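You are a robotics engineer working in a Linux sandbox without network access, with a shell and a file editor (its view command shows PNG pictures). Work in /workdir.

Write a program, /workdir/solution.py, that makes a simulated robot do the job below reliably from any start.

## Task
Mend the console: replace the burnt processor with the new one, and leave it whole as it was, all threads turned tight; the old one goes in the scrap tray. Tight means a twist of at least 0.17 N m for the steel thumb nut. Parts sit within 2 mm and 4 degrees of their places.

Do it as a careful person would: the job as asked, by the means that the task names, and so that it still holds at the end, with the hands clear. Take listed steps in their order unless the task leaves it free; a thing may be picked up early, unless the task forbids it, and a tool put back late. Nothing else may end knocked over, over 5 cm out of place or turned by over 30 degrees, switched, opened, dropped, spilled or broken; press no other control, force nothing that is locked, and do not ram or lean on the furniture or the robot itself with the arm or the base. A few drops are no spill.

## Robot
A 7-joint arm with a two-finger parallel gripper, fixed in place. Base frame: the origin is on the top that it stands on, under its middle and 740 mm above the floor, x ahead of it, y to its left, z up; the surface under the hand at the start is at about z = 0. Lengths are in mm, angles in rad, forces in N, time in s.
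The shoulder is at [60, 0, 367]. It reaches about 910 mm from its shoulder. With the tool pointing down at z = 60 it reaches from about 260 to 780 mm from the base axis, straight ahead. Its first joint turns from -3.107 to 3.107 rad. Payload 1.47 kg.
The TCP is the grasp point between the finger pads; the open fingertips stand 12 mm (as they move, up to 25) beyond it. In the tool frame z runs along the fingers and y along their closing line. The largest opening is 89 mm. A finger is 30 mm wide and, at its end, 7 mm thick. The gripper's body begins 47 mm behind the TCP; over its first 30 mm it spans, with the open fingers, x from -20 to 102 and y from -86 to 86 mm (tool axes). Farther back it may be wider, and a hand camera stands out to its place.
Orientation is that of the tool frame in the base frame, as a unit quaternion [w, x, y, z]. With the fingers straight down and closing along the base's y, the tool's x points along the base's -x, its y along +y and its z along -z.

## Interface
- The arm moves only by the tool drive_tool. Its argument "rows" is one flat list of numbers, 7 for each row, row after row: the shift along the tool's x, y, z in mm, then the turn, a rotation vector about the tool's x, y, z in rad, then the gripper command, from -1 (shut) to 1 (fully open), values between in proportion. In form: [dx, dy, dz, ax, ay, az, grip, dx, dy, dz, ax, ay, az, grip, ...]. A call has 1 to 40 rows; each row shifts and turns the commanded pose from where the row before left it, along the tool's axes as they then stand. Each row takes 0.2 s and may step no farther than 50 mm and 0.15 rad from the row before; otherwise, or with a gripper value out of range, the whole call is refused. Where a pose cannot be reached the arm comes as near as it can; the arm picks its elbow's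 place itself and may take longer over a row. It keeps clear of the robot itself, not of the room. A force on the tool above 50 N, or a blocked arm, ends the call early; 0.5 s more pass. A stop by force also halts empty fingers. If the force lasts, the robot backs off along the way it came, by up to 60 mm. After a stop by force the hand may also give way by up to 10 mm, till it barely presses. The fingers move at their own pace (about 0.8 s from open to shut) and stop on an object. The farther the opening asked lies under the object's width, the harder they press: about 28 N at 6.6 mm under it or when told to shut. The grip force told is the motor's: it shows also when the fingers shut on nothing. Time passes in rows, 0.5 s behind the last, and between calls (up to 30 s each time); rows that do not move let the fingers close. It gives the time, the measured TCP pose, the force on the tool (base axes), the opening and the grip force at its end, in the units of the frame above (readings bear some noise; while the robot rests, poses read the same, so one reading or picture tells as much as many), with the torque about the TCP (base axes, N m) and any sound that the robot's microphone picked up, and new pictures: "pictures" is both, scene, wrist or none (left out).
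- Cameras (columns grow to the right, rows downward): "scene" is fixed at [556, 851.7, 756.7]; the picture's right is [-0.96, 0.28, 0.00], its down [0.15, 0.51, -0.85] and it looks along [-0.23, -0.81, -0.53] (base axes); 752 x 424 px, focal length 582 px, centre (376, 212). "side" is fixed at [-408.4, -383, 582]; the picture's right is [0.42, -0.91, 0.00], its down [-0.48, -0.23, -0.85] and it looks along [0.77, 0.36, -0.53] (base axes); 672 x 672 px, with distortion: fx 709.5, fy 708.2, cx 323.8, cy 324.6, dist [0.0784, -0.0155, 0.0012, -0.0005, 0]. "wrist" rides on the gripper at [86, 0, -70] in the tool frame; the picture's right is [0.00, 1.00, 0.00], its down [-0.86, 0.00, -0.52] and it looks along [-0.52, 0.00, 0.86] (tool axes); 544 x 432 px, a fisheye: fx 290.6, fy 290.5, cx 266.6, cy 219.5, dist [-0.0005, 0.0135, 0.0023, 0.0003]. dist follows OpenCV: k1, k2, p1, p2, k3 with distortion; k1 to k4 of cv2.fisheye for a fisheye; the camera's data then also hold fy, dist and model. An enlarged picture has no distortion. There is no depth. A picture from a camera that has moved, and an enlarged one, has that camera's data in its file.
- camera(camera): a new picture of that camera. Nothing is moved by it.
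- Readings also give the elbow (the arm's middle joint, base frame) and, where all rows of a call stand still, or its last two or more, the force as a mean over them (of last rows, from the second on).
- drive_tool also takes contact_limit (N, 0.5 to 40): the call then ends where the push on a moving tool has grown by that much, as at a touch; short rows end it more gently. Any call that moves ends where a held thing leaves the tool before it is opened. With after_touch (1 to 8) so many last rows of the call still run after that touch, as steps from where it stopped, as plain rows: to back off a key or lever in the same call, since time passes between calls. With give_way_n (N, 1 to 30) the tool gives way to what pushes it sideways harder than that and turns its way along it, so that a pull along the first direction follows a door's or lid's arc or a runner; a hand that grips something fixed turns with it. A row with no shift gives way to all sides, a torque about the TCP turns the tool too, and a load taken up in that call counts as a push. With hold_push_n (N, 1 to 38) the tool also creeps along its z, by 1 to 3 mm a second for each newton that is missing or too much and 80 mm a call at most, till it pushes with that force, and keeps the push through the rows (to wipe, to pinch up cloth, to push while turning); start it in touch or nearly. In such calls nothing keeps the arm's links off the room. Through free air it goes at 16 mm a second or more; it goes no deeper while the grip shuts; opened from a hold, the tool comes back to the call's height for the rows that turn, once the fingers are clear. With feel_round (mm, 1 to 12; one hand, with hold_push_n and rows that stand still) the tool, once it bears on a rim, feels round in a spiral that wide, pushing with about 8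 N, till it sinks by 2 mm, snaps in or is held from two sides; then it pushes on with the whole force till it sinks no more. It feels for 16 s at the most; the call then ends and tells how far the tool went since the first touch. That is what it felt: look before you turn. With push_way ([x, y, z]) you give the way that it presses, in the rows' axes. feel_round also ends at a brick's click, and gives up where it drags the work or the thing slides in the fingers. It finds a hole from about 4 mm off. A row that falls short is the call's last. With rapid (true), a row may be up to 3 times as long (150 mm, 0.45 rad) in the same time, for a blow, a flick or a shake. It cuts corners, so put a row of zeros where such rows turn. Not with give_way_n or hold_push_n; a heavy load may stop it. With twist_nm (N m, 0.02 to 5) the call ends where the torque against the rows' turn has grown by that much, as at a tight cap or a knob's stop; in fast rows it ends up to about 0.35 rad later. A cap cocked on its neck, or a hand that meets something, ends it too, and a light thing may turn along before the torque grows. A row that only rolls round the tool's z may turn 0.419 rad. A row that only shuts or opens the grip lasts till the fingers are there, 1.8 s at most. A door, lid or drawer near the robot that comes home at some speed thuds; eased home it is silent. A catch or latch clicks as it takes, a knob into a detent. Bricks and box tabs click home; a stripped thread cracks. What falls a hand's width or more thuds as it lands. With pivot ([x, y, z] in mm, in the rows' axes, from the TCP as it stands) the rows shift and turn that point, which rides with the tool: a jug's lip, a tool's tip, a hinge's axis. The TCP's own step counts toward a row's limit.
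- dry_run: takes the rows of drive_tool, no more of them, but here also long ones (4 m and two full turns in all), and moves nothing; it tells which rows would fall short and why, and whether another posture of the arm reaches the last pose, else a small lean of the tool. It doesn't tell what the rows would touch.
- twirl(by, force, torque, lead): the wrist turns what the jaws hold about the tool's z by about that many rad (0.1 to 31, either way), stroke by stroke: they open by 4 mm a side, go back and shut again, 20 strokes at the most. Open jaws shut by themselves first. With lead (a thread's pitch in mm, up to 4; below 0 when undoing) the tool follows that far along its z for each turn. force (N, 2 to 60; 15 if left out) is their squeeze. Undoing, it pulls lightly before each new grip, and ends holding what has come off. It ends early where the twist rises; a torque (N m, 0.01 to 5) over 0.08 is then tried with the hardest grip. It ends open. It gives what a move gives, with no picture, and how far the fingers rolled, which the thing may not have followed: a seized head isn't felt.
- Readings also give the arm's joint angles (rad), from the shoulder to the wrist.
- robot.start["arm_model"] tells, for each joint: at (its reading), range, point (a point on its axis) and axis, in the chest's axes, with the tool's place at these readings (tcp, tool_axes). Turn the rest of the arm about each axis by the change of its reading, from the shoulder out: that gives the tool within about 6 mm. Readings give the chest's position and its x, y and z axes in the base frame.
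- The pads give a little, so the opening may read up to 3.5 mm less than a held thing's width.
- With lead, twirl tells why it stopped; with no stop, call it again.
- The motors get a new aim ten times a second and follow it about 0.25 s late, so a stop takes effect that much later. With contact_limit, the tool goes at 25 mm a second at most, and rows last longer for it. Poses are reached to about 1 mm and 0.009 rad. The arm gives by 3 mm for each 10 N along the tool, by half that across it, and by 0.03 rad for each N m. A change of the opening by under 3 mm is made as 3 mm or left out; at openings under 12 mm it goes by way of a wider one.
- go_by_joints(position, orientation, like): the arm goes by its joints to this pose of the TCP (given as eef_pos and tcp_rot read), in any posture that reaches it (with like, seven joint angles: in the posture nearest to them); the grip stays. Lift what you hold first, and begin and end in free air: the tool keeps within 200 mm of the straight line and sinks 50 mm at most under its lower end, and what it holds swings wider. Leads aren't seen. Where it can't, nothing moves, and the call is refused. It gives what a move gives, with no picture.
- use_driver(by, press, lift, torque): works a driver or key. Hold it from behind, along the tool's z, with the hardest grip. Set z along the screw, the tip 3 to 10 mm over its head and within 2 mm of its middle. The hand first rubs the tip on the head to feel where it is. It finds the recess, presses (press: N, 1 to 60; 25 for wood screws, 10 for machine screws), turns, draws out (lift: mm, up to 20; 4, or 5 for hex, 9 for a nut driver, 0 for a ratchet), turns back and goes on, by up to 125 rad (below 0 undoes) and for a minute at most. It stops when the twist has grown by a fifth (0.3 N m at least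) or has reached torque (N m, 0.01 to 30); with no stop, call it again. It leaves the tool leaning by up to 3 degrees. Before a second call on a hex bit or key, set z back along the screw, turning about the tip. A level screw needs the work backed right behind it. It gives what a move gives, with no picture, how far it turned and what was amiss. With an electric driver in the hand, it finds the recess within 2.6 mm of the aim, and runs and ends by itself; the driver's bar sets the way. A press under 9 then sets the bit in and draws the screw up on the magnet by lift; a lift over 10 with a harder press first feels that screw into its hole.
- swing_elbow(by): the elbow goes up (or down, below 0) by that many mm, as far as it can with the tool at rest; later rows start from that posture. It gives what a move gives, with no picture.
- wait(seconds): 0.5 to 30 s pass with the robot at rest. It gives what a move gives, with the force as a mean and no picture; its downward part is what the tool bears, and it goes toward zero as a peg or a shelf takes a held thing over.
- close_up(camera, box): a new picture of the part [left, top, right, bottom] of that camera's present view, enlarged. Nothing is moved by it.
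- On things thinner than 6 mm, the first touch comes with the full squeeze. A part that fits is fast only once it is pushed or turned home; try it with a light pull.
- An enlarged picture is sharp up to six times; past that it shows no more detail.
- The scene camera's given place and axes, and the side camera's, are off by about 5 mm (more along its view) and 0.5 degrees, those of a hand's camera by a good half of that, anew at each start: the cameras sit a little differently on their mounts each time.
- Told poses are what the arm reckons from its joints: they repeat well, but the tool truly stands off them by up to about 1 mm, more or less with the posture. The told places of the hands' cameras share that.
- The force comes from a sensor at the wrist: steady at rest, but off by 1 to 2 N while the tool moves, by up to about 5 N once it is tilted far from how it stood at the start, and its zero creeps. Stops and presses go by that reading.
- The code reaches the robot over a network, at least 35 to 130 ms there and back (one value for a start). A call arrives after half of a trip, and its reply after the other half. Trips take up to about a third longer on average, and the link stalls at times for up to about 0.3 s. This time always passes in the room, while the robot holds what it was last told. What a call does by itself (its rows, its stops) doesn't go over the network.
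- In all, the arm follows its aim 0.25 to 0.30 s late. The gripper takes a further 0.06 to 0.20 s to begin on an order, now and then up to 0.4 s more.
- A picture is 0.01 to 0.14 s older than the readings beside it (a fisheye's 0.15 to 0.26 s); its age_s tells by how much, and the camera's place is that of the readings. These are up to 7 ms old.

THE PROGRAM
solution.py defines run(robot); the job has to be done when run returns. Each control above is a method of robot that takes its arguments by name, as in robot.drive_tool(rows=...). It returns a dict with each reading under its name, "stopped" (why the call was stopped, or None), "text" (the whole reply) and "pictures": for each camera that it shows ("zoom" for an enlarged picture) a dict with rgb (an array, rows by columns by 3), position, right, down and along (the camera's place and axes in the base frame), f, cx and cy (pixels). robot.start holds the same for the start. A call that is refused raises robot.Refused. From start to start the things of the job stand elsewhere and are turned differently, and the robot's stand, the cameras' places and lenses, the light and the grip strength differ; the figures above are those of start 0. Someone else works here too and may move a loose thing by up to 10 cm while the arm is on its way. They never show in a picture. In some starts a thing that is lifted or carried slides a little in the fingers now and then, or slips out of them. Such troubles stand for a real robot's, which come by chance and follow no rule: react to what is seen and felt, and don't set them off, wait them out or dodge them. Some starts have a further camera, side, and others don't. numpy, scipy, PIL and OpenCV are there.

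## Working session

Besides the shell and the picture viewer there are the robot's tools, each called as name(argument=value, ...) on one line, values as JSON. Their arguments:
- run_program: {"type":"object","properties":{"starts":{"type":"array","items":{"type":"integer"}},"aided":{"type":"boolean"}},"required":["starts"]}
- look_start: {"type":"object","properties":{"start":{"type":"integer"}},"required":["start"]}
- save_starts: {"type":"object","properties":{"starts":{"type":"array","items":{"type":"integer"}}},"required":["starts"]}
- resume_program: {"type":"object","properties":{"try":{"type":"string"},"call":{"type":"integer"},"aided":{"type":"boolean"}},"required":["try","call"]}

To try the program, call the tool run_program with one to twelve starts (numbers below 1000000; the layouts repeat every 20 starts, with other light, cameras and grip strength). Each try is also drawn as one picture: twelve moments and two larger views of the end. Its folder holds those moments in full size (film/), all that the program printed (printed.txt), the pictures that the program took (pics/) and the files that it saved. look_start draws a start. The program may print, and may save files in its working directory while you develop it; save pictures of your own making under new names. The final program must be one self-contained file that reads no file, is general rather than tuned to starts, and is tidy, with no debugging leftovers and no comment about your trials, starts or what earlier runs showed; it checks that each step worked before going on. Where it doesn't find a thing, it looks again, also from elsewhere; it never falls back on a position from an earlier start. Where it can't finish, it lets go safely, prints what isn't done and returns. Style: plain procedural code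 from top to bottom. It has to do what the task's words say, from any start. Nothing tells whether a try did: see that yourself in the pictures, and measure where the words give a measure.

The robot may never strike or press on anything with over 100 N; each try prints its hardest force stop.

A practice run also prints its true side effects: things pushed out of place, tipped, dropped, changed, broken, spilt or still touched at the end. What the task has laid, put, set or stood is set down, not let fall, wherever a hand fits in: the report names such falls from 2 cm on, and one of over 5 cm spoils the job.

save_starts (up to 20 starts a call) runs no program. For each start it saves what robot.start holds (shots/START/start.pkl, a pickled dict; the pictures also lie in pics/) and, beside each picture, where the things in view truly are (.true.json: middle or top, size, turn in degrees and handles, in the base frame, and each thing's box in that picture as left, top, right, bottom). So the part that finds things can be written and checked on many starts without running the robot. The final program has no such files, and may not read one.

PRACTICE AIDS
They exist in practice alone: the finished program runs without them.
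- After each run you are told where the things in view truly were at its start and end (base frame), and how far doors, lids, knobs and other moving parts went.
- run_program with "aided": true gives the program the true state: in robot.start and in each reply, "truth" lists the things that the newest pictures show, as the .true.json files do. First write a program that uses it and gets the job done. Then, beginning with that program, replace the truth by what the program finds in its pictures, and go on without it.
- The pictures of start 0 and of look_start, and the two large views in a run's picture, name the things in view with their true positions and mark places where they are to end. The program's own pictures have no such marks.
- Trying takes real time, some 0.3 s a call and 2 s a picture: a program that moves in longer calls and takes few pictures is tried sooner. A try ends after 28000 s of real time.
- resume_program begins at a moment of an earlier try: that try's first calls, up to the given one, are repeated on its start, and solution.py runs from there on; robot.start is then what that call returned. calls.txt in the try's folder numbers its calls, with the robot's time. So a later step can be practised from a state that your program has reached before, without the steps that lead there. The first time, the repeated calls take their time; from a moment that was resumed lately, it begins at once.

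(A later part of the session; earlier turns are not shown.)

run_program(starts=[224,225,226,227,228,229,230,231,232,233,234,235])

```text
start 224: the program ran to its end; ended at 1180 s after 830 calls; force stops 0; side effects: none; picture: runs/041_start224/film.png
truly, at the start (base frame, mm): new processor middle [663.0, 369.0, 15.0], turned -135.0 degrees; heat sink middle [604.0, 146.0, 47.0], turned -135.0 degrees; cooling fan middle [604.0, 146.0, 62.0], turned -135.0 degrees; steel thumb nut middle [644.0, 185.0, 76.0], turned -135.0 degrees; steel thumb nut middle [564.0, 106.0, 76.0], turned -135.0 degrees; scrap tray top [460.0, 38.0, 4.0], turned 42.0 degrees
truly, at the end (base frame, mm): new processor middle [603.0, 146.0, 25.0], turned -135.0 degrees; heat sink middle [603.0, 145.0, 48.0], turned -135.0 degrees; cooling fan middle [604.0, 146.0, 63.0], turned -135.0 degrees; steel thumb nut middle [561.0, 223.0, 12.0], turned 40.0 degrees; steel thumb nut middle [642.0, 185.0, 76.0], turned 106.0 degrees; burnt processor middle [460.0, 38.0, 9.0], turned -137.0 degrees; scrap tray top [460.0, 38.0, 4.0], turned 42.0 degrees; open console middle [613.0, 136.0, 42.0], turned -135.0 degrees; scrap tray middle [460.0, 38.0, 11.0], turned -138.0 degrees; leaflet middle [704.0, -106.0, 133.0], turned -134.0 degrees; memory card middle [380.0, -141.0, 37.0], turned -135.0 degrees; red plug middle [897.0, 377.0, 6.0], turned 45.0 degrees
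The first nut is no longer in the fingers and has to be found again.
Stopped: the second nut was not found. Not done: put on the second nut, run down the second nut, tighten the second nut, tighten the first nut, tighten the second nut, scrap the burnt processor.

start 225: the program ran to its end; ended at 1354 s after 911 calls; force stops 0; side effects: none; picture: runs/041_start225/film.png
truly, at the start (base frame, mm): new processor middle [380.0, 86.0, 15.0], turned -135.0 degrees; heat sink middle [321.0, -137.0, 47.0], turned -135.0 degrees; cooling fan middle [321.0, -137.0, 62.0], turned -135.0 degrees; steel thumb nut middle [361.0, -98.0, 76.0], turned -135.0 degrees; steel thumb nut middle [281.0, -177.0, 76.0], turned -135.0 degrees; scrap tray top [137.0, -253.0, 4.0], turned 41.0 degrees; leaflet middle [508.0, -277.0, 133.0], turned -129.0 degrees; open console middle [331.0, -147.0, 42.0], turned -135.0 degrees; scrap tray middle [137.0, -253.0, 11.0], turned -139.0 degrees; memory card middle [97.0, -424.0, 37.0], turned -135.0 degrees; sound card middle [65.0, -456.0, 37.0], turned -135.0 degrees
truly, at the end (base frame, mm): new processor middle [321.0, -137.0, 24.0], turned -135.0 degrees; heat sink middle [321.0, -137.0, 47.0], turned -135.0 degrees; cooling fan middle [321.0, -136.0, 62.0], turned -135.0 degrees; steel thumb nut middle [360.0, -97.0, 76.0], turned 74.0 degrees; steel thumb nut middle [281.0, -176.0, 76.0], turned 40.0 degrees; burnt processor middle [135.0, -255.0, 9.0], turned 131.0 degrees; scrap tray top [136.0, -254.0, 4.0], turned 41.0 degrees; scrap tray middle [136.0, -254.0, 11.0], turned -139.0 degrees; memory card middle [97.0, -424.0, 37.0], turned -135.0 degrees; sound card middle [65.0, -456.0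, 37.0], turned -135.0 degrees; video card middle [-52.0, -388.0, 37.0], turned -135.0 degrees; open console middle [330.0, -146.0, 42.0], turned -135.0 degrees; processor card middle [33.0, -487.0, 37.0], turned -135.0 degrees; leaflet middle [508.0, -277.0, 133.0], turned -129.0 degrees
The fan is no longer in the fingers and has to be found again.
The console is mended, and the burnt processor is in the scrap tray.

start 226: the program ran to its end; ended at 1344 s after 929 calls; force stops 0; side effects: none; picture: runs/041_start226/film.png
truly, at the start (base frame, mm): new processor middle [734.0, 440.0, 15.0], turned -135.0 degrees; heat sink middle [675.0, 216.0, 47.0], turned -135.0 degrees; cooling fan middle [675.0, 216.0, 62.0], turned -135.0 degrees; steel thumb nut middle [714.0, 256.0, 76.0], turned -135.0 degrees; steel thumb nut middle [635.0, 177.0, 76.0], turned -135.0 degrees; scrap tray top [453.0, 108.0, 4.0], turned 49.0 degrees
truly, at the end (base frame, mm): new processor middle [674.0, 216.0, 24.0], turned -135.0 degrees; heat sink middle [675.0, 216.0, 47.0], turned -135.0 degrees; cooling fan middle [675.0, 216.0, 62.0], turned -135.0 degrees; steel thumb nut middle [714.0, 256.0, 76.0], turned 61.0 degrees; steel thumb nut middle [635.0, 177.0, 76.0], turned 18.0 degrees; burnt processor middle [452.0, 108.0, 9.0], turned -131.0 degrees; scrap tray top [453.0, 108.0, 4.0], turned 49.0 degrees; scrap tray middle [453.0, 108.0, 11.0], turned -131.0 degrees; memory card middle [450.0, -70.0, 37.0], turned -135.0 degrees; video card middle [302.0, -35.0, 37.0], turned -135.0 degrees; sound card middle [418.0, -102.0, 37.0], turned -135.0 degrees; processor card middle [387.0, -134.0, 37.0], turned -135.0 degrees; open console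 middle [684.0, 207.0, 42.0], turned -135.0 degrees; leaflet middle [773.0, 9.0, 133.0], turned -133.0 degrees
The console is mended, and the burnt processor is in the scrap tray.

start 227: the program ran to its end; ended at 1373 s after 965 calls; force stops 0; side effects: none; picture: runs/041_start227/film.png
truly, at the start (base frame, mm): new processor middle [208.0, 630.0, 15.0], turned -90.0 degrees; heat sink middle [324.0, 430.0, 47.0], turned -90.0 degrees; cooling fan middle [324.0, 430.0, 62.0], turned -90.0 degrees; steel thumb nut middle [324.0, 486.0, 76.0], turned -90.0 degrees; steel thumb nut middle [324.0, 374.0, 76.0], turned -90.0 degrees; scrap tray top [297.0, 210.0, 4.0], turned 66.0 degrees
truly, at the end (base frame, mm): new processor middle [323.0, 430.0, 24.0], turned -90.0 degrees; heat sink middle [324.0, 430.0, 47.0], turned -90.0 degrees; cooling fan middle [323.0, 430.0, 62.0], turned -90.0 degrees; steel thumb nut middle [323.0, 486.0, 76.0], turned 120.0 degrees; steel thumb nut middle [323.0, 374.0, 76.0], turned 59.0 degrees; burnt processor middle [299.0, 210.0, 9.0], turned -114.0 degrees; scrap tray top [297.0, 210.0, 4.0], turned 66.0 degrees; scrap tray middle [297.0, 210.0, 11.0], turned -114.0 degrees; memory card middle [368.0, 69.0, 37.0], turned -90.0 degrees; sound card middle [368.0, 24.0, 37.0], turned -90.0 degrees; leaflet middle [535.0, 340.0, 133.0], turned -90.0 degrees; video card middle [238.0, -11.0, 37.0], turned -90.0 degrees; processor card middle [368.0, -21.0, 37.0], turned -90.0 degrees; open console middle [337.0, 430.0, 42.0], turned -90.0 degrees
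The new processor is no longer in the fingers and has to be found again.
The console is mended, and the burnt processor is in the scrap tray.

start 228: the program ran to its end; ended at 1412 s after 929 calls; force stops 0; side effects: none; picture: runs/041_start228/film.png
truly, at the start (base frame, mm): new processor middle [310.0, 86.0, 15.0], turned -135.0 degrees; heat sink middle [250.0, -137.0, 47.0], turned -135.0 degrees; cooling fan middle [250.0, -137.0, 62.0], turned -135.0 degrees; steel thumb nut middle [290.0, -98.0, 76.0], turned -135.0 degrees; steel thumb nut middle [211.0, -177.0, 76.0], turned -135.0 degrees; scrap tray top [99.0, -274.0, 4.0], turned 17.0 degrees; leaflet middle [445.0, -283.0, 133.0], turned -136.0 degrees; scrap tray middle [99.0, -274.0, 11.0], turned -163.0 degrees; memory card middle [26.0, -424.0, 37.0], turned -135.0 degrees; open console middle [260.0, -147.0, 42.0], turned -135.0 degrees; sound card middle [-6.0, -456.0, 37.0], turned -135.0 degrees; processor card middle [-38.0, -487.0, 37.0], turned -135.0 degrees
truly, at the end (base frame, mm): new processor middle [248.0, -135.0, 24.0], turned -135.0 degrees; heat sink middle [248.0, -136.0, 47.0], turned -135.0 degrees; cooling fan middle [249.0, -135.0, 62.0], turned -135.0 degrees; steel thumb nut middle [288.0, -96.0, 76.0], turned 2.0 degrees; steel thumb nut middle [208.0, -175.0, 76.0], turned 55.0 degrees; burnt processor middle [98.0, -274.0, 9.0], turned 107.0 degrees; scrap tray top [99.0, -275.0, 4.0], turned 17.0 degrees; scrap tray middle [99.0, -275.0, 11.0], turned -163.0 degrees; memory card middle [26.0, -424.0, 37.0], turned -135.0 degrees; sound card middle [-6.0, -456.0, 37.0], turned -135.0 degrees; open console middle [258.0, -145.0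, 42.0], turned -135.0 degrees; video card middle [-123.0, -388.0, 37.0], turned -135.0 degrees; processor card middle [-38.0, -487.0, 37.0], turned -135.0 degrees; leaflet middle [445.0, -283.0, 133.0], turned -136.0 degrees
The console is mended, and the burnt processor is in the scrap tray.

start 229: the program ran to its end; ended at 1476 s after 999 calls; force stops 0; side effects: none; picture: runs/041_start229/film.png
truly, at the start (base frame, mm): new processor middle [734.0, 440.0, 15.0], turned -135.0 degrees; heat sink middle [675.0, 216.0, 47.0], turned -135.0 degrees; cooling fan middle [675.0, 216.0, 62.0], turned -135.0 degrees; steel thumb nut middle [714.0, 256.0, 76.0], turned -135.0 degrees; steel thumb nut middle [635.0, 177.0, 76.0], turned -135.0 degrees; scrap tray top [465.0, 107.0, 4.0], turned 58.0 degrees; scrap tray middle [465.0, 107.0, 11.0], turned -122.0 degrees; memory card middle [450.0, -70.0, 37.0], turned -135.0 degrees; video card middle [302.0, -35.0, 37.0], turned -135.0 degrees; sound card middle [418.0, -102.0, 37.0], turned -135.0 degrees; processor card middle [387.0, -134.0, 37.0], turned -135.0 degrees; open console middle [685.0, 206.0, 42.0], turned -135.0 degrees
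truly, at the end (base frame, mm): new processor middle [675.0, 216.0, 24.0], turned -135.0 degrees; heat sink middle [675.0, 216.0, 47.0], turned -135.0 degrees; cooling fan middle [675.0, 216.0, 62.0], turned -135.0 degrees; steel thumb nut middle [714.0, 256.0, 76.0], turned 94.0 degrees; steel thumb nut middle [635.0, 177.0, 76.0], turned 12.0 degrees; burnt processor middle [463.0, 107.0, 9.0], turned -121.0 degrees; scrap tray top [465.0, 107.0, 4.0], turned 58.0 degrees; scrap tray middle [465.0, 107.0, 11.0], turned -122.0 degrees; memory card middle [450.0, -70.0, 37.0], turned -135.0 degrees; sound card middle [418.0, -102.0, 37.0], turned -135.0 degrees; video card middle [302.0, -35.0, 37.0], turned -135.0 degrees; processor card middle [387.0, -134.0, 37.0], turned -135.0 degrees; open console middle [685.0, 206.0, 42.0], turned -135.0 degrees; leaflet middle [865.0, 67.0, 133.0], turned -134.0 degrees
The first nut is no longer in the fingers and has to be found again.
The console is mended, and the burnt processor is in the scrap tray.

start 230: the program ran to its end; ended at 1304 s after 870 calls; force stops 0; side effects: none; picture: runs/041_start230/film.png
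truly, at the start (base frame, mm): new processor middle [730.0, -208.0, 15.0], turned -180.0 degrees; heat sink middle [530.0, -324.0, 47.0], turned 180.0 degrees; cooling fan middle [530.0, -324.0, 62.0], turned -180.0 degrees; steel thumb nut middle [586.0, -324.0, 76.0], turned -180.0 degrees; steel thumb nut middle [474.0, -324.0, 76.0], turned -180.0 degrees; burnt processor middle [530.0, -324.0, 24.0], turned 180.0 degrees; scrap tray top [313.0, -285.0, 4.0], turned 13.0 degrees
truly, at the end (base frame, mm): new processor middle [530.0, -323.0, 24.0], turned -180.0 degrees; heat sink middle [530.0, -323.0, 47.0], turned -180.0 degrees; cooling fan middle [530.0, -323.0, 62.0], turned 180.0 degrees; steel thumb nut middle [586.0, -323.0, 76.0], turned 35.0 degrees; steel thumb nut middle [474.0, -323.0, 76.0], turned -28.0 degrees; burnt processor middle [313.0, -283.0, 9.0], turned -167.0 degrees; scrap tray top [313.0, -284.0, 4.0], turned 13.0 degrees; scrap tray middle [313.0, -284.0, 11.0], turned -167.0 degrees; memory card middle [169.0, -368.0, 37.0], turned -180.0 degrees; sound card middle [124.0, -368.0, 37.0], turned -180.0 degrees; video card middle [89.0, -238.0, 37.0], turned -180.0 degrees; processor card middle [79.0, -368.0, 37.0], turned -180.0 degrees; open console middle [530.0, -337.0, 42.0], turned 180.0 degrees; leaflet middle [543.0, -546.0, 133.0], turned 178.0 degrees
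The console is mended, and the burnt processor is in the scrap tray.

start 231: the program ran to its end; ended at 1282 s after 899 calls; force stops 0; side effects: none; picture: runs/041_start231/film.png
truly, at the start (base frame, mm): new processor middle [416.0, 122.0, 15.0], turned -135.0 degrees; heat sink middle [356.0, -102.0, 47.0], turned -135.0 degrees; cooling fan middle [356.0, -102.0, 62.0], turned -135.0 degrees; steel thumb nut middle [396.0, -62.0, 76.0], turned -135.0 degrees; steel thumb nut middle [317.0, -141.0, 76.0], turned -135.0 degrees; scrap tray top [245.0, -278.0, 4.0], turned 54.0 degrees; red patch lead middle [585.0, 219.0, 3.0]; blue patch lead middle [634.0, 268.0, 3.0]; red plug middle [650.0, 129.0, 6.0], turned 45.0 degrees; red plug middle [674.0, 153.0, 6.0], turned 45.0 degrees; blue plug middle [699.0, 179.0, 6.0], turned 45.0 degrees; yellow plug middle [644.0, 424.0, 6.0], turned -45.0 degrees; yellow plug middle [668.0, 400.0, 6.0], turned -45.0 degrees; blue plug middle [723.0, 203.0, 6.0], turned 45.0 degrees
truly, at the end (base frame, mm): new processor middle [356.0, -101.0, 24.0], turned -135.0 degrees; heat sink middle [356.0, -101.0, 47.0], turned -135.0 degrees; cooling fan middle [356.0, -101.0, 62.0], turned -135.0 degrees; steel thumb nut middle [395.0, -61.0, 76.0], turned 102.0 degrees; steel thumb nut middle [316.0, -141.0, 76.0], turned 4.0 degrees; burnt processor middle [245.0, -277.0, 9.0], turned 144.0 degrees; scrap tray top [245.0, -279.0, 4.0], turned 54.0 degrees; scrap tray middle [245.0, -279.0, 11.0], turned -126.0 degrees; memory card middle [132.0, -388.0, 37.0], turned -135.0 degrees; sound card middle [100.0, -420.0, 37.0], turned -135.0 degrees; open console middle [366.0, -111.0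, 42.0], turned -135.0 degrees; processor card middle [68.0, -452.0, 37.0], turned -135.0 degrees; leaflet middle [534.0, -251.0, 133.0], turned -135.0 degrees; video card middle [-17.0, -353.0, 37.0], turned -135.0 degrees
The console is mended, and the burnt processor is in the scrap tray.

start 232: the program ran to its end; ended at 1275 s after 907 calls; force stops 0; side effects: none; picture: runs/041_start232/film.png
truly, at the start (base frame, mm): new processor middle [730.0, -208.0, 15.0], turned -180.0 degrees; heat sink middle [530.0, -324.0, 47.0], turned 180.0 degrees; cooling fan middle [530.0, -324.0, 62.0], turned -180.0 degrees; steel thumb nut middle [586.0, -324.0, 76.0], turned -180.0 degrees; steel thumb nut middle [474.0, -324.0, 76.0], turned -180.0 degrees; scrap tray top [276.0, -365.0, 4.0], turned 8.0 degrees; open console middle [530.0, -338.0, 42.0], turned -180.0 degrees; scrap tray middle [276.0, -365.0, 11.0], turned -172.0 degrees
truly, at the end (base frame, mm): new processor middle [530.0, -324.0, 24.0], turned -180.0 degrees; heat sink middle [530.0, -324.0, 47.0], turned -180.0 degrees; cooling fan middle [530.0, -325.0, 62.0], turned -180.0 degrees; steel thumb nut middle [586.0, -324.0, 76.0], turned 47.0 degrees; steel thumb nut middle [474.0, -324.0, 76.0], turned -18.0 degrees; burnt processor middle [275.0, -363.0, 9.0], turned -171.0 degrees; scrap tray top [276.0, -364.0, 4.0], turned 8.0 degrees; memory card middle [169.0, -368.0, 37.0], turned -180.0 degrees; scrap tray middle [276.0, -364.0, 11.0], turned -172.0 degrees; sound card middle [124.0, -368.0, 37.0], turned -180.0 degrees; processor card middle [79.0, -368.0, 37.0], turned -180.0 degrees; video card middle [89.0, -238.0, 37.0], turned -180.0 degrees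; open console middle [530.0, -338.0, 42.0], turned -180.0 degrees; leaflet middle [549.0, -555.0, 133.0], turned -177.0 degrees
The first nut is no longer in the fingers and has to be found again.
The console is mended, and the burnt processor is in the scrap tray.

start 233: the program ran to its end; ended at 1362 s after 943 calls; force stops 0; side effects: none; picture: runs/041_start233/film.png
truly, at the start (base frame, mm): new processor middle [380.0, 157.0, 15.0], turned -135.0 degrees; heat sink middle [321.0, -67.0, 47.0], turned -135.0 degrees; cooling fan middle [321.0, -67.0, 62.0], turned -135.0 degrees; steel thumb nut middle [361.0, -27.0, 76.0], turned -135.0 degrees; steel thumb nut middle [281.0, -106.0, 76.0], turned -135.0 degrees; scrap tray top [181.0, -285.0, 4.0], turned 18.0 degrees; leaflet middle [506.0, -234.0, 133.0], turned -137.0 degrees; open console middle [331.0, -76.0, 42.0], turned -135.0 degrees; red plug middle [615.0, 165.0, 6.0], turned 45.0 degrees; red plug middle [639.0, 189.0, 6.0], turned 45.0 degrees; red patch lead middle [549.0, 254.0, 3.0]; blue plug middle [664.0, 214.0, 6.0], turned 45.0 degrees
truly, at the end (base frame, mm): new processor middle [320.0, -65.0, 24.0], turned -135.0 degrees; heat sink middle [320.0, -65.0, 47.0], turned -135.0 degrees; cooling fan middle [320.0, -65.0, 62.0], turned -135.0 degrees; steel thumb nut middle [359.0, -25.0, 76.0], turned 86.0 degrees; steel thumb nut middle [280.0, -105.0, 76.0], turned 20.0 degrees; burnt processor middle [175.0, -285.0, 9.0], turned 109.0 degrees; scrap tray top [178.0, -286.0, 4.0], turned 18.0 degrees; memory card middle [97.0, -353.0, 37.0], turned -135.0 degrees; scrap tray middle [178.0, -286.0, 11.0], turned -162.0 degrees; sound card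 middle [65.0, -385.0, 37.0], turned -135.0 degrees; processor card middle [33.0, -417.0, 37.0], turned -135.0 degrees; video card middle [-52.0, -318.0, 37.0], turned -135.0 degrees; open console middle [329.0, -75.0, 42.0], turned -135.0 degrees; leaflet middle [506.0, -234.0, 133.0], turned -137.0 degrees
The first nut is no longer in the fingers and has to be found again.
The console is mended, and the burnt processor is in the scrap tray.

start 234: the program ran to its end; ended at 1245 s after 861 calls; force stops 0; side effects: none; picture: runs/041_start234/film.png
truly, at the start (base frame, mm): new processor middle [663.0, 369.0, 15.0], turned -135.0 degrees; heat sink middle [604.0, 146.0, 47.0], turned -135.0 degrees; cooling fan middle [604.0, 146.0, 62.0], turned -135.0 degrees; steel thumb nut middle [644.0, 185.0, 76.0], turned -135.0 degrees; steel thumb nut middle [564.0, 106.0, 76.0], turned -135.0 degrees; scrap tray top [382.0, 68.0, 4.0], turned 29.0 degrees; memory card middle [380.0, -141.0, 37.0], turned -135.0 degrees; sound card middle [348.0, -173.0, 37.0], turned -135.0 degrees; processor card middle [316.0, -205.0, 37.0], turned -135.0 degrees; video card middle [231.0, -106.0, 37.0], turned -135.0 degrees; scrap tray middle [382.0, 68.0, 11.0], turned -151.0 degrees; open console middle [614.0, 136.0, 42.0], turned -135.0 degrees; leaflet middle [790.0, -11.0, 133.0], turned -137.0 degrees; leaflet middle [330.0, -486.0, 133.0], turned -135.0 degrees
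truly, at the end (base frame, mm): new processor middle [604.0, 145.0, 24.0], turned -135.0 degrees; heat sink middle [604.0, 145.0, 47.0], turned -135.0 degrees; cooling fan middle [605.0, 145.0, 62.0], turned -135.0 degrees; steel thumb nut middle [643.0, 185.0, 76.0], turned 84.0 degrees; steel thumb nut middle [564.0, 106.0, 76.0], turned 56.0 degrees; burnt processor middle [381.0, 68.0, 9.0], turned -150.0 degrees; scrap tray top [381.0, 68.0, 4.0], turned 29.0 degrees; scrap tray middle [381.0, 68.0, 11.0], turned -151.0 degrees; memory card middle [380.0, -141.0, 37.0], turned -135.0 degrees; video card middle [231.0, -106.0, 37.0], turned -135.0 degrees; sound card middle [348.0, -173.0, 37.0], turned -135.0 degrees; open console middle [614.0, 135.0, 42.0], turned -135.0 degrees; processor card middle [316.0, -205.0, 37.0], turned -135.0 degrees; leaflet middle [790.0, -11.0, 133.0], turned -137.0 degrees
The console is mended, and the burnt processor is in the scrap tray.

start 235: the program ran to its end; ended at 1312 s after 899 calls; force stops 0; side effects: none; picture: runs/041_start235/film.png
truly, at the start (base frame, mm): new processor middle [663.0, 369.0, 15.0], turned -135.0 degrees; heat sink middle [604.0, 146.0, 47.0], turned -135.0 degrees; cooling fan middle [604.0, 146.0, 62.0], turned -135.0 degrees; steel thumb nut middle [644.0, 185.0, 76.0], turned -135.0 degrees; steel thumb nut middle [564.0, 106.0, 76.0], turned -135.0 degrees; scrap tray top [458.0, 11.0, 4.0], turned 61.0 degrees; scrap tray middle [458.0, 11.0, 11.0], turned -119.0 degrees; open console middle [614.0, 136.0, 42.0], turned -135.0 degrees; memory card middle [380.0, -141.0, 37.0], turned -135.0 degrees; sound card middle [348.0, -173.0, 37.0], turned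 -135.0 degrees; video card middle [231.0, -106.0, 37.0], turned -135.0 degrees; leaflet middle [812.0, 43.0, 133.0], turned -133.0 degrees; processor card middle [316.0, -205.0, 37.0], turned -135.0 degrees
truly, at the end (base frame, mm): new processor middle [603.0, 145.0, 24.0], turned -135.0 degrees; heat sink middle [603.0, 146.0, 47.0], turned -135.0 degrees; cooling fan middle [603.0, 145.0, 62.0], turned -135.0 degrees; steel thumb nut middle [642.0, 185.0, 76.0], turned 84.0 degrees; steel thumb nut middle [563.0, 106.0, 76.0], turned 25.0 degrees; burnt processor middle [454.0, 12.0, 9.0], turned -120.0 degrees; scrap tray top [457.0, 12.0, 4.0], turned 61.0 degrees; scrap tray middle [457.0, 12.0, 11.0], turned -119.0 degrees; memory card middle [380.0, -141.0, 37.0], turned -135.0 degrees; sound card middle [348.0, -173.0, 37.0], turned -135.0 degrees; open console middle [613.0, 136.0, 42.0], turned -135.0 degrees; video card middle [231.0, -106.0, 37.0], turned -135.0 degrees; processor card middle [316.0, -205.0, 37.0], turned -135.0 degrees; leaflet middle [812.0, 43.0, 133.0], turned -133.0 degrees
The console is mended, and the burnt processor is in the scrap tray.
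```

```bash
cd /workdir; ls runs/041_start224/pics | grep png | wc -l; ls runs/041_start224/pics | grep png | tail -60 | tr '\n' ' '; cat dev.py; cat mont.py
```

```text
164
634_zoom.png 640_zoom.png 642_zoom.png 645_zoom.png 647_zoom.png 738_zoom.png 740_zoom.png 744_zoom.png 746_zoom.png 773_zoom.png 775_wrist.png 777_zoom.png 779_zoom.png 781_zoom.png 783_zoom.png 785_zoom.png 787_zoom.png 791_wrist.png 793_zoom.png 795_zoom.png 797_zoom.png 799_zoom.png 801_zoom.png 804_wrist.png 806_zoom.png 808_zoom.png 810_zoom.png 812_zoom.png 815_wrist.png 817_zoom.png 820_wrist.png 822_zoom.png 824_zoom.png 826_zoom.png 828_zoom.png 830_zoom.png 832_zoom.png 835_wrist.png 838_zoom.png 840_zoom.png 842_zoom.png 844_zoom.png 846_zoom.png 848_zoom.png 850_zoom.png 853_wrist.png 855_zoom.png 857_zoom.png 860_wrist.png 862_zoom.png 864_zoom.png 866_zoom.png 868_zoom.png 871_wrist.png 873_zoom.png 875_zoom.png 877_zoom.png 879_zoom.png 881_zoom.png 883_zoom.png import glob,json,time,pickle,sys
for _f in sorted(glob.glob('/workdir/src/[a-h]_*.py')): exec(compile(open(_f).read(),_f,'exec'))
STATE['mount_error']=np.eye(4)
def load(path,w=88.7):
    p=json.load(open(path[:-4]+'.json'))
    for k in('position','right','down','along'): p[k]=np.array(p[k],float)
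    p['rgb']=cv2.imread(path)[:,:,::-1].copy()
    hand=p.get('model')=='fisheye' or (p['rgb'].shape[1]==544)
    v=make_view(p,hand); v['path']=path
    v['hand']=[]
    if hand:
        v['tool']=v['told']@np.linalg.inv(MOUNT); v['hand']=[(hand_boxes(w),v['tool'])]
    return v
_s=np.sin(np.radians(31.2)); _c=np.cos(np.radians(31.2))
MOUNT=np.array([[0,-_c,-_s,86.2],[1,0,0,0],[0,-_s,_c,-69.8],[0,0,0,1.]])
def truth(s):
    th={}
    for f in sorted(glob.glob(f'/workdir/shots/{s%20}/pics/*.true.json')):
        for t in json.load(open(f))['things']:
            if 'centre' in t or 'top' in t: th.setdefault(t['name'],t)
    return th
def true_console(s):
    f=truth(s)['cooling fan']; return pose([*f['centre'][:2],0],np.radians(f['yaw']+180))
def u8(x): return np.clip(x,0,255).astype(np.uint8)
def show(ims,cols=3,out='/tmp/m.png'):
    h=max(i.shape[0] for i in ims); w=max(i.shape[1] for i in ims); rows=(len(ims)+cols-1)//cols
    W=np.zeros((h*rows,w*min(cols,len(ims)),3),np.uint8)
    for k,i in enumerate(ims):
        i=u8(i)
        if i.ndim==2: i=np.dstack([i]*3)
        W[(k//cols)*h:(k//cols)*h+i.shape[0],(k%cols)*w:(k%cols)*w+i.shape[1]]=i
    cv2.imwrite(out,W[:,:,::-1])
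def gridview(v,T,half,step,z,tick=10):
    im=top_view(v,T,half,step,z)[0][::-1].copy()
    for x in range(-int(half[0]//tick)*tick,int(half[0])+1,tick):
        for y in range(-int(half[1]//tick)*tick,int(half[1]//tick)*tick+1,tick):
            c=(int(round((x+half[0])/step)),im.shape[0]-1-int(round((y+half[1])/step)))
            cv2.drawMarker(im,c,(255,0,0) if x and y else (255,255,0),cv2.MARKER_CROSS,5)
    return im
def pic(run,n,w=88.7): return load(glob.glob(f'/workdir/runs/{run}*/pics/{n:03d}_[zw]*.png')[0],w)

def draw(v,items,k=1.5,reach=0.8,crop=None):
    im=cv2.resize(u8(v['rgb']),None,fx=k,fy=k,interpolation=cv2.INTER_CUBIC)
    for it in items:
        sh,T=it[:2]; cov=it[2] if len(it)>2 else ()
        m=match_edges(v,sh,T,reach,cov); at=project(v,apply(T,sh['edges'][m['index'],:3]))
        g=np.full(len(at),9.); g[m['found']]=np.abs(edge_gaps(m,sh,T))
        for p,e,s in zip(at,g,m['per_mm']):
            cv2.circle(im,tuple(int(x) for x in ((p+.5)*k-.5)*16),16,(0,255,255) if e<max(.9,.5*s) else (255,0,255),-1,cv2.LINE_AA,4)
    return im if crop is None else im[int(crop[1]*k):int(crop[3]*k),int(crop[0]*k):int(crop[2]*k)]
def handmask(v,k=1):
    h,w=v['rgb'].shape[:2]; u,vv=np.meshgrid(np.arange(0,w,2),np.arange(0,h,2))
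    T=camera_pose(v); P=apply(T,np.stack([(u-v['cx'])/v['f'],(vv-v['cy'])/v['f'],np.ones(u.shape)],-1).reshape(-1,3)*400)
    m=cv2.resize(behind(v,P,v['hand']).reshape(u.shape).astype(np.uint8),(w,h)); im=cv2.convertScaleAbs(v['rgb'],alpha=1.6,beta=20)
    im[cv2.morphologyEx(m,cv2.MORPH_GRADIENT,np.ones((2,2)))>0]=(255,0,0); return im
import re
def picfiles(run):
    d=glob.glob(f'/workdir/runs/{run}')[0]
    calls=[int(l.split()[0]) for l in open(d+'/calls.txt') if l.split()[-1] in('close_up','camera')]
    files=[f for f in sorted(glob.glob(d+'/pics/*.png'),key=lambda f:int(f.split('/')[-1].split('_')[0])) if '/000_' not in f]
    return dict(zip(calls,files))
def picc(run,call,w=88.7):
    m=picfiles(run); return load(m[max(c for c in m if c<=call)],w)
def use_cal(run):
    l=[l for l in open(f'/workdir/runs/{run}/log.txt') if '< calibrate' in l][0]
    a,b=[np.array(x.split(),float) for x in re.findall(r'\[([^\]]*)\]',l)[:2]]
    STATE['mount_error']=motion(a,b/1000); return P(l)
def P(l):
    x,y,z,yw=map(float,re.search(r'P\(([-\d.]+),([-\d.]+),([-\d.]+) y([-\d.]+)',l).groups()); return pose([x,y,z],np.radians(yw))
STATE['cast']=np.ones(3)
_picc=picc
def picc(run,call,w=88.7):
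    m=picfiles(run); wide=[f for c,f in m.items() if c<=call and 'wrist' in f]
    load(wide[-1] if wide else f'/workdir/runs/{run}/pics/000_wrist.png'); return _picc(run,call,w)
import sys
from PIL import Image, ImageDraw
def mont(files,out,w=450,cols=3):
    ims=[Image.open(f).convert('RGB') for f in files]
    ims=[im.resize((w,int(im.height*w/im.width)),Image.LANCZOS) for im in ims]
    h=max(i.height for i in ims); rows=(len(ims)+cols-1)//cols
    W=Image.new('RGB',(w*min(cols,len(ims)),h*rows))
    for i,im in enumerate(ims):
        ImageDraw.Draw(im).text((3,3),files[i].split('/')[-1],fill=(255,255,0))
        W.paste(im,((i%cols)*w,(i//cols)*h))
    W.save(out)
if __name__=='__main__':
    import glob
    run=sys.argv[1]; w=int(sys.argv[2]); cols=int(sys.argv[3])
    d=glob.glob(f'/workdir/runs/{run}*')[0]
    files=[sorted(glob.glob(f'{d}/pics/{int(n):03d}_*.png'))[-1] if n.isdigit() else glob.glob(f'{d}/{n}')[0] for n in sys.argv[4:]]
    mont(files,'/tmp/m.png',w,cols)
```

View /workdir/runs/041_start224/film.png

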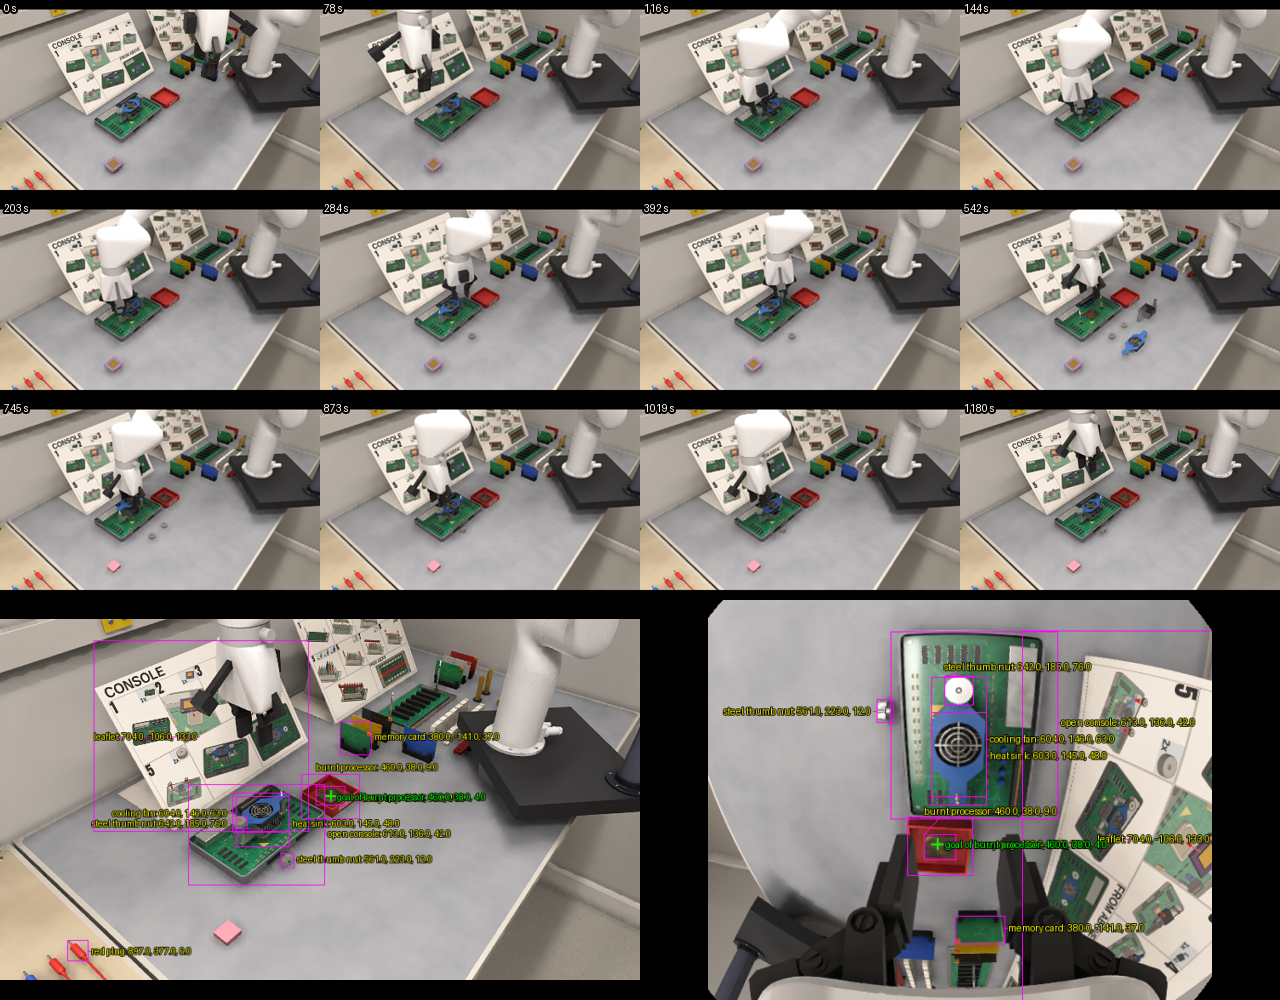

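```bash
cd /workdir && ls runs/041_start224/pics | grep png | sed -n '80,108p' | tr '\n' ' '; cat x_slip.py; cat x_tip.py; cat x_drop.py | head -40; python3 mont.py 041_start224 400 3 773 775 787 791 801 804
```

```text
563_wrist.png 565_zoom.png 567_zoom.png 569_zoom.png 571_zoom.png 573_zoom.png 575_zoom.png 577_zoom.png 579_zoom.png 582_wrist.png 584_zoom.png 586_zoom.png 588_zoom.png 590_zoom.png 592_zoom.png 594_zoom.png 596_zoom.png 598_zoom.png 602_zoom.png 610_zoom.png 615_zoom.png 617_zoom.png 620_zoom.png 622_zoom.png 631_zoom.png 634_zoom.png 640_zoom.png 642_zoom.png 645_zoom.png _lf, _gr, _RB = lift, get_ready, _Robot
_S = dict(at=None)
def get_ready(robot):
    _S["rng"] = np.random.default_rng(int(robot.start["pictures"]["wrist"]["rgb"].sum()) % 100000)
    _gr(robot)
def lift(robot, name, T):
    _S["at"] = _D["t"] + 1.1 + _S["rng"].uniform(1, 9.5) if _S["rng"].random() < 0.4 else None
    return _lf(robot, name, T)
def run_down(robot, name): pass
def back_off(robot, name): pass
def tighten(robot, name): pass
class _Robot(_RB):
    def drive_tool(s, **k):
        call = _RB.__getattr__(s, "drive_tool")
        if _S["at"] is None or STATE["held"] is None: return call(**k)
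        rows = np.reshape(k["rows"], (-1, 7)).copy()
        if rows[0, 6] > -0.99: return call(**k)
        dur = np.maximum(0.2, np.linalg.norm(rows[:, :3], axis=1) / 25) if "contact_limit" in k else np.full(len(rows), 0.2)
        late = np.flatnonzero(_D["t"] + np.cumsum(dur) > _S["at"])
        if len(late) == 0 or not np.abs(rows[:, :6]).any(): return call(**k)
        _S["at"] = None
        rows = rows[:late[0] + 3]; rows[late[0]:, 6] = 2 * (STATE["width"] + 5) / FULL_OPENING - 1
        k["rows"] = rows.ravel().tolist(); call(**k)
        s.wait(seconds=0.6)
        r = call(rows=[0, 0, 0, 0, 0, 0, -1]); r["stopped"] = "the held thing left the tool"
        s.camera(camera="wrist"); s.camera(camera="scene")
        _log(f"DROP {STATE['held']} at {r['eef_pos']} local {np.round(apply(np.linalg.inv(place_of('console')), r['eef_pos'])[:2])} w{r['grip_width']} {_tr(STATE['held'])}")
        return r

_tn = tip_nut
def tip_nut(robot, middle):
    _log(f"> tip {_f(middle)}")
    _tn(robot, middle)
    robot.wait(seconds=1.0); robot.camera(camera="wrist")
    _log(f"TIPPED j{np.round(STATE['joints'],1).tolist()} {_tr('first nut')}")
_sf = set_fingers
def set_fingers(robot, opening):
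    _sf(robot, opening)
    if abs(lean_of(STATE["tool"])) > 0.3: _log(f"  fingers {opening} w{STATE['width']} {_f(STATE['tool'])} F{_D['F']} j{np.round(STATE['joints'],1).tolist()}"); robot.camera(camera="scene"); _log("      " + _tr("first nut"))
_wrap("turn_over", True); _wrap("tipping_place")
def _run(robot):
    STATE["bias"] = np.zeros(3)
    note(robot.start)
    lens = make_view(robot.start["pictures"]["wrist"], True)
    STATE.update(aim=STATE["tool"], opening=FULL_OPENING, lens=lens, mount=np.linalg.inv(STATE["tool"]) @ lens["told"],
                 mount_error=np.eye(4), places={"stand": np.eye(4)}, seated=set(), held=None)
    name = "first nut"
    get_ready(robot); take_off(robot, name)
    for k in range(6):
        bench = STATE["bench"].copy()
        if pick(robot, name):
            if THINGS[name]["upturned"]:
                _log("REAL"); turn_over(robot, name)
            else:
                _log("SETUP"); T = tipping_place(name)
                set_down(robot, T @ pose([0, 0, 0], yaw_of(place_of(name)) - heading_of(STATE["tool"])))
                lying = locate(robot, name)
                _D["setup"] = 1; tip_nut(robot, pose([*lying[:2, 3], 0], yaw_of(T))); _D["setup"] = 0
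        if k % 2 == 0: STATE["bench"] = bench
_dr, _co, _gr = drive, carry_over, get_ready
_PLAN = {}
def get_ready(robot):
    rng = np.random.default_rng(int(robot.start["pictures"]["wrist"]["rgb"].sum()) % 100000)
    for name in ("first nut", "second nut", "fan", "heat sink", "burnt processor", "new processor"):
        for phase in ("off", "on"):
            if rng.random() < 0.45: _PLAN[name, phase] = rng.uniform(0, 0.5) if phase == "off" else rng.uniform(0.4, 0.95)
    _log(f"PLAN {_PLAN}")
    _gr(robot)
def carry_over(robot, tool):
    key = (STATE["held"], "on" if distance(tool, place_of("console")) < 70 else "off")
    if key in _PLAN: _D["drop"] = _PLAN.pop(key)
    return _co(robot, tool)
def drive(robot, targets, step=45.0, **o):
    f = _D.pop("drop", None)
    if f is None: return _dr(robot, targets, step, **o)
    k = max(1, int(f * (len(targets) - 1)))
    _dr(robot, targets[:k]); STATE["opening"] = STATE["width"] + 14
    _dr(robot, targets[k:k + 1]); set_fingers(robot, STATE["opening"]); robot.wait(seconds=1.0)
    robot.camera(camera="wrist"); robot.camera(camera="scene")
    _log(f"DROP {STATE['held']} at {_f(STATE['tool'])} local {np.round((np.linalg.inv(place_of('console')) @ STATE['tool'])[:2, 3])} {_tr(STATE['held'])}")
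    return False
```

View /tmp/m.png

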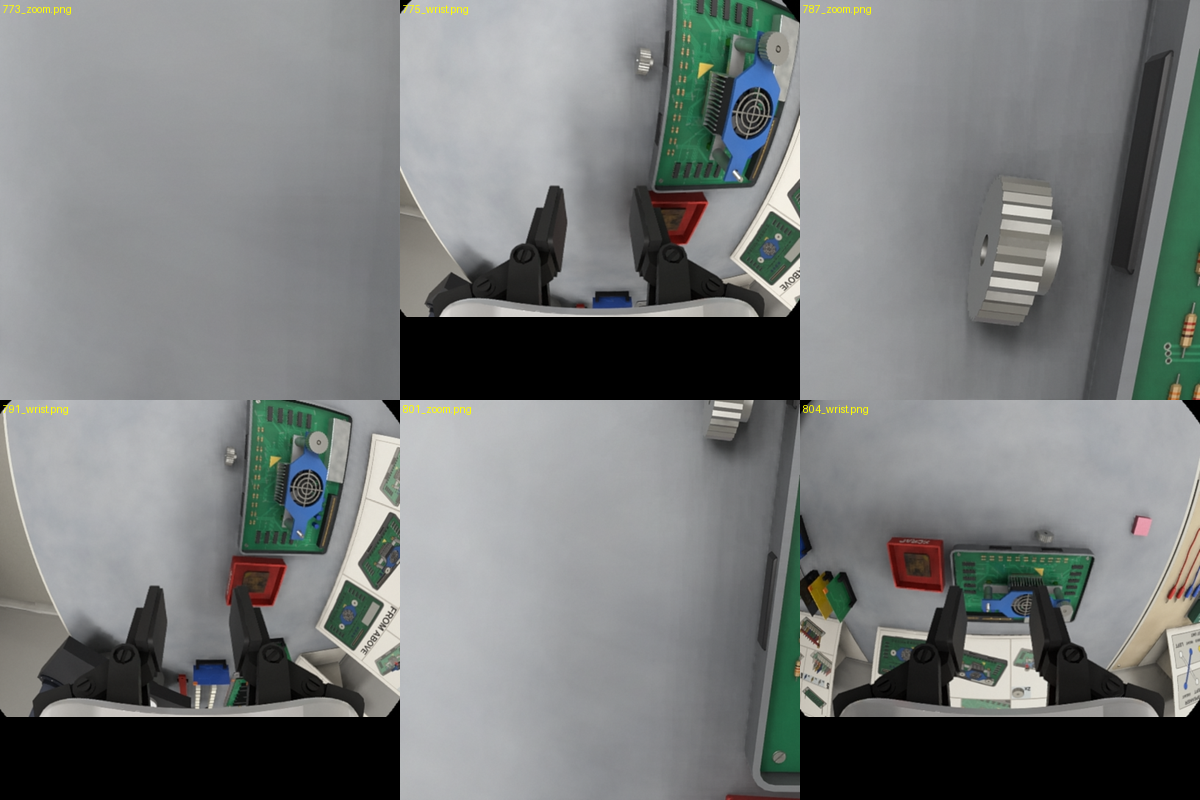

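```bash
cd /workdir && ls runs/041_start224/pics | grep png | sed -n '72,80p' | tr '\n' ' '; python3 mont.py 041_start224 330 4 $(ls runs/041_start224/pics | grep png | sed -n '76,80p' | cut -d_ -f1) 582 598 602
```

```text
525_zoom.png 528_zoom.png 533_zoom.png 538_zoom.png 540_zoom.png 543_zoom.png 553_zoom.png 561_zoom.png 563_wrist.png 
```

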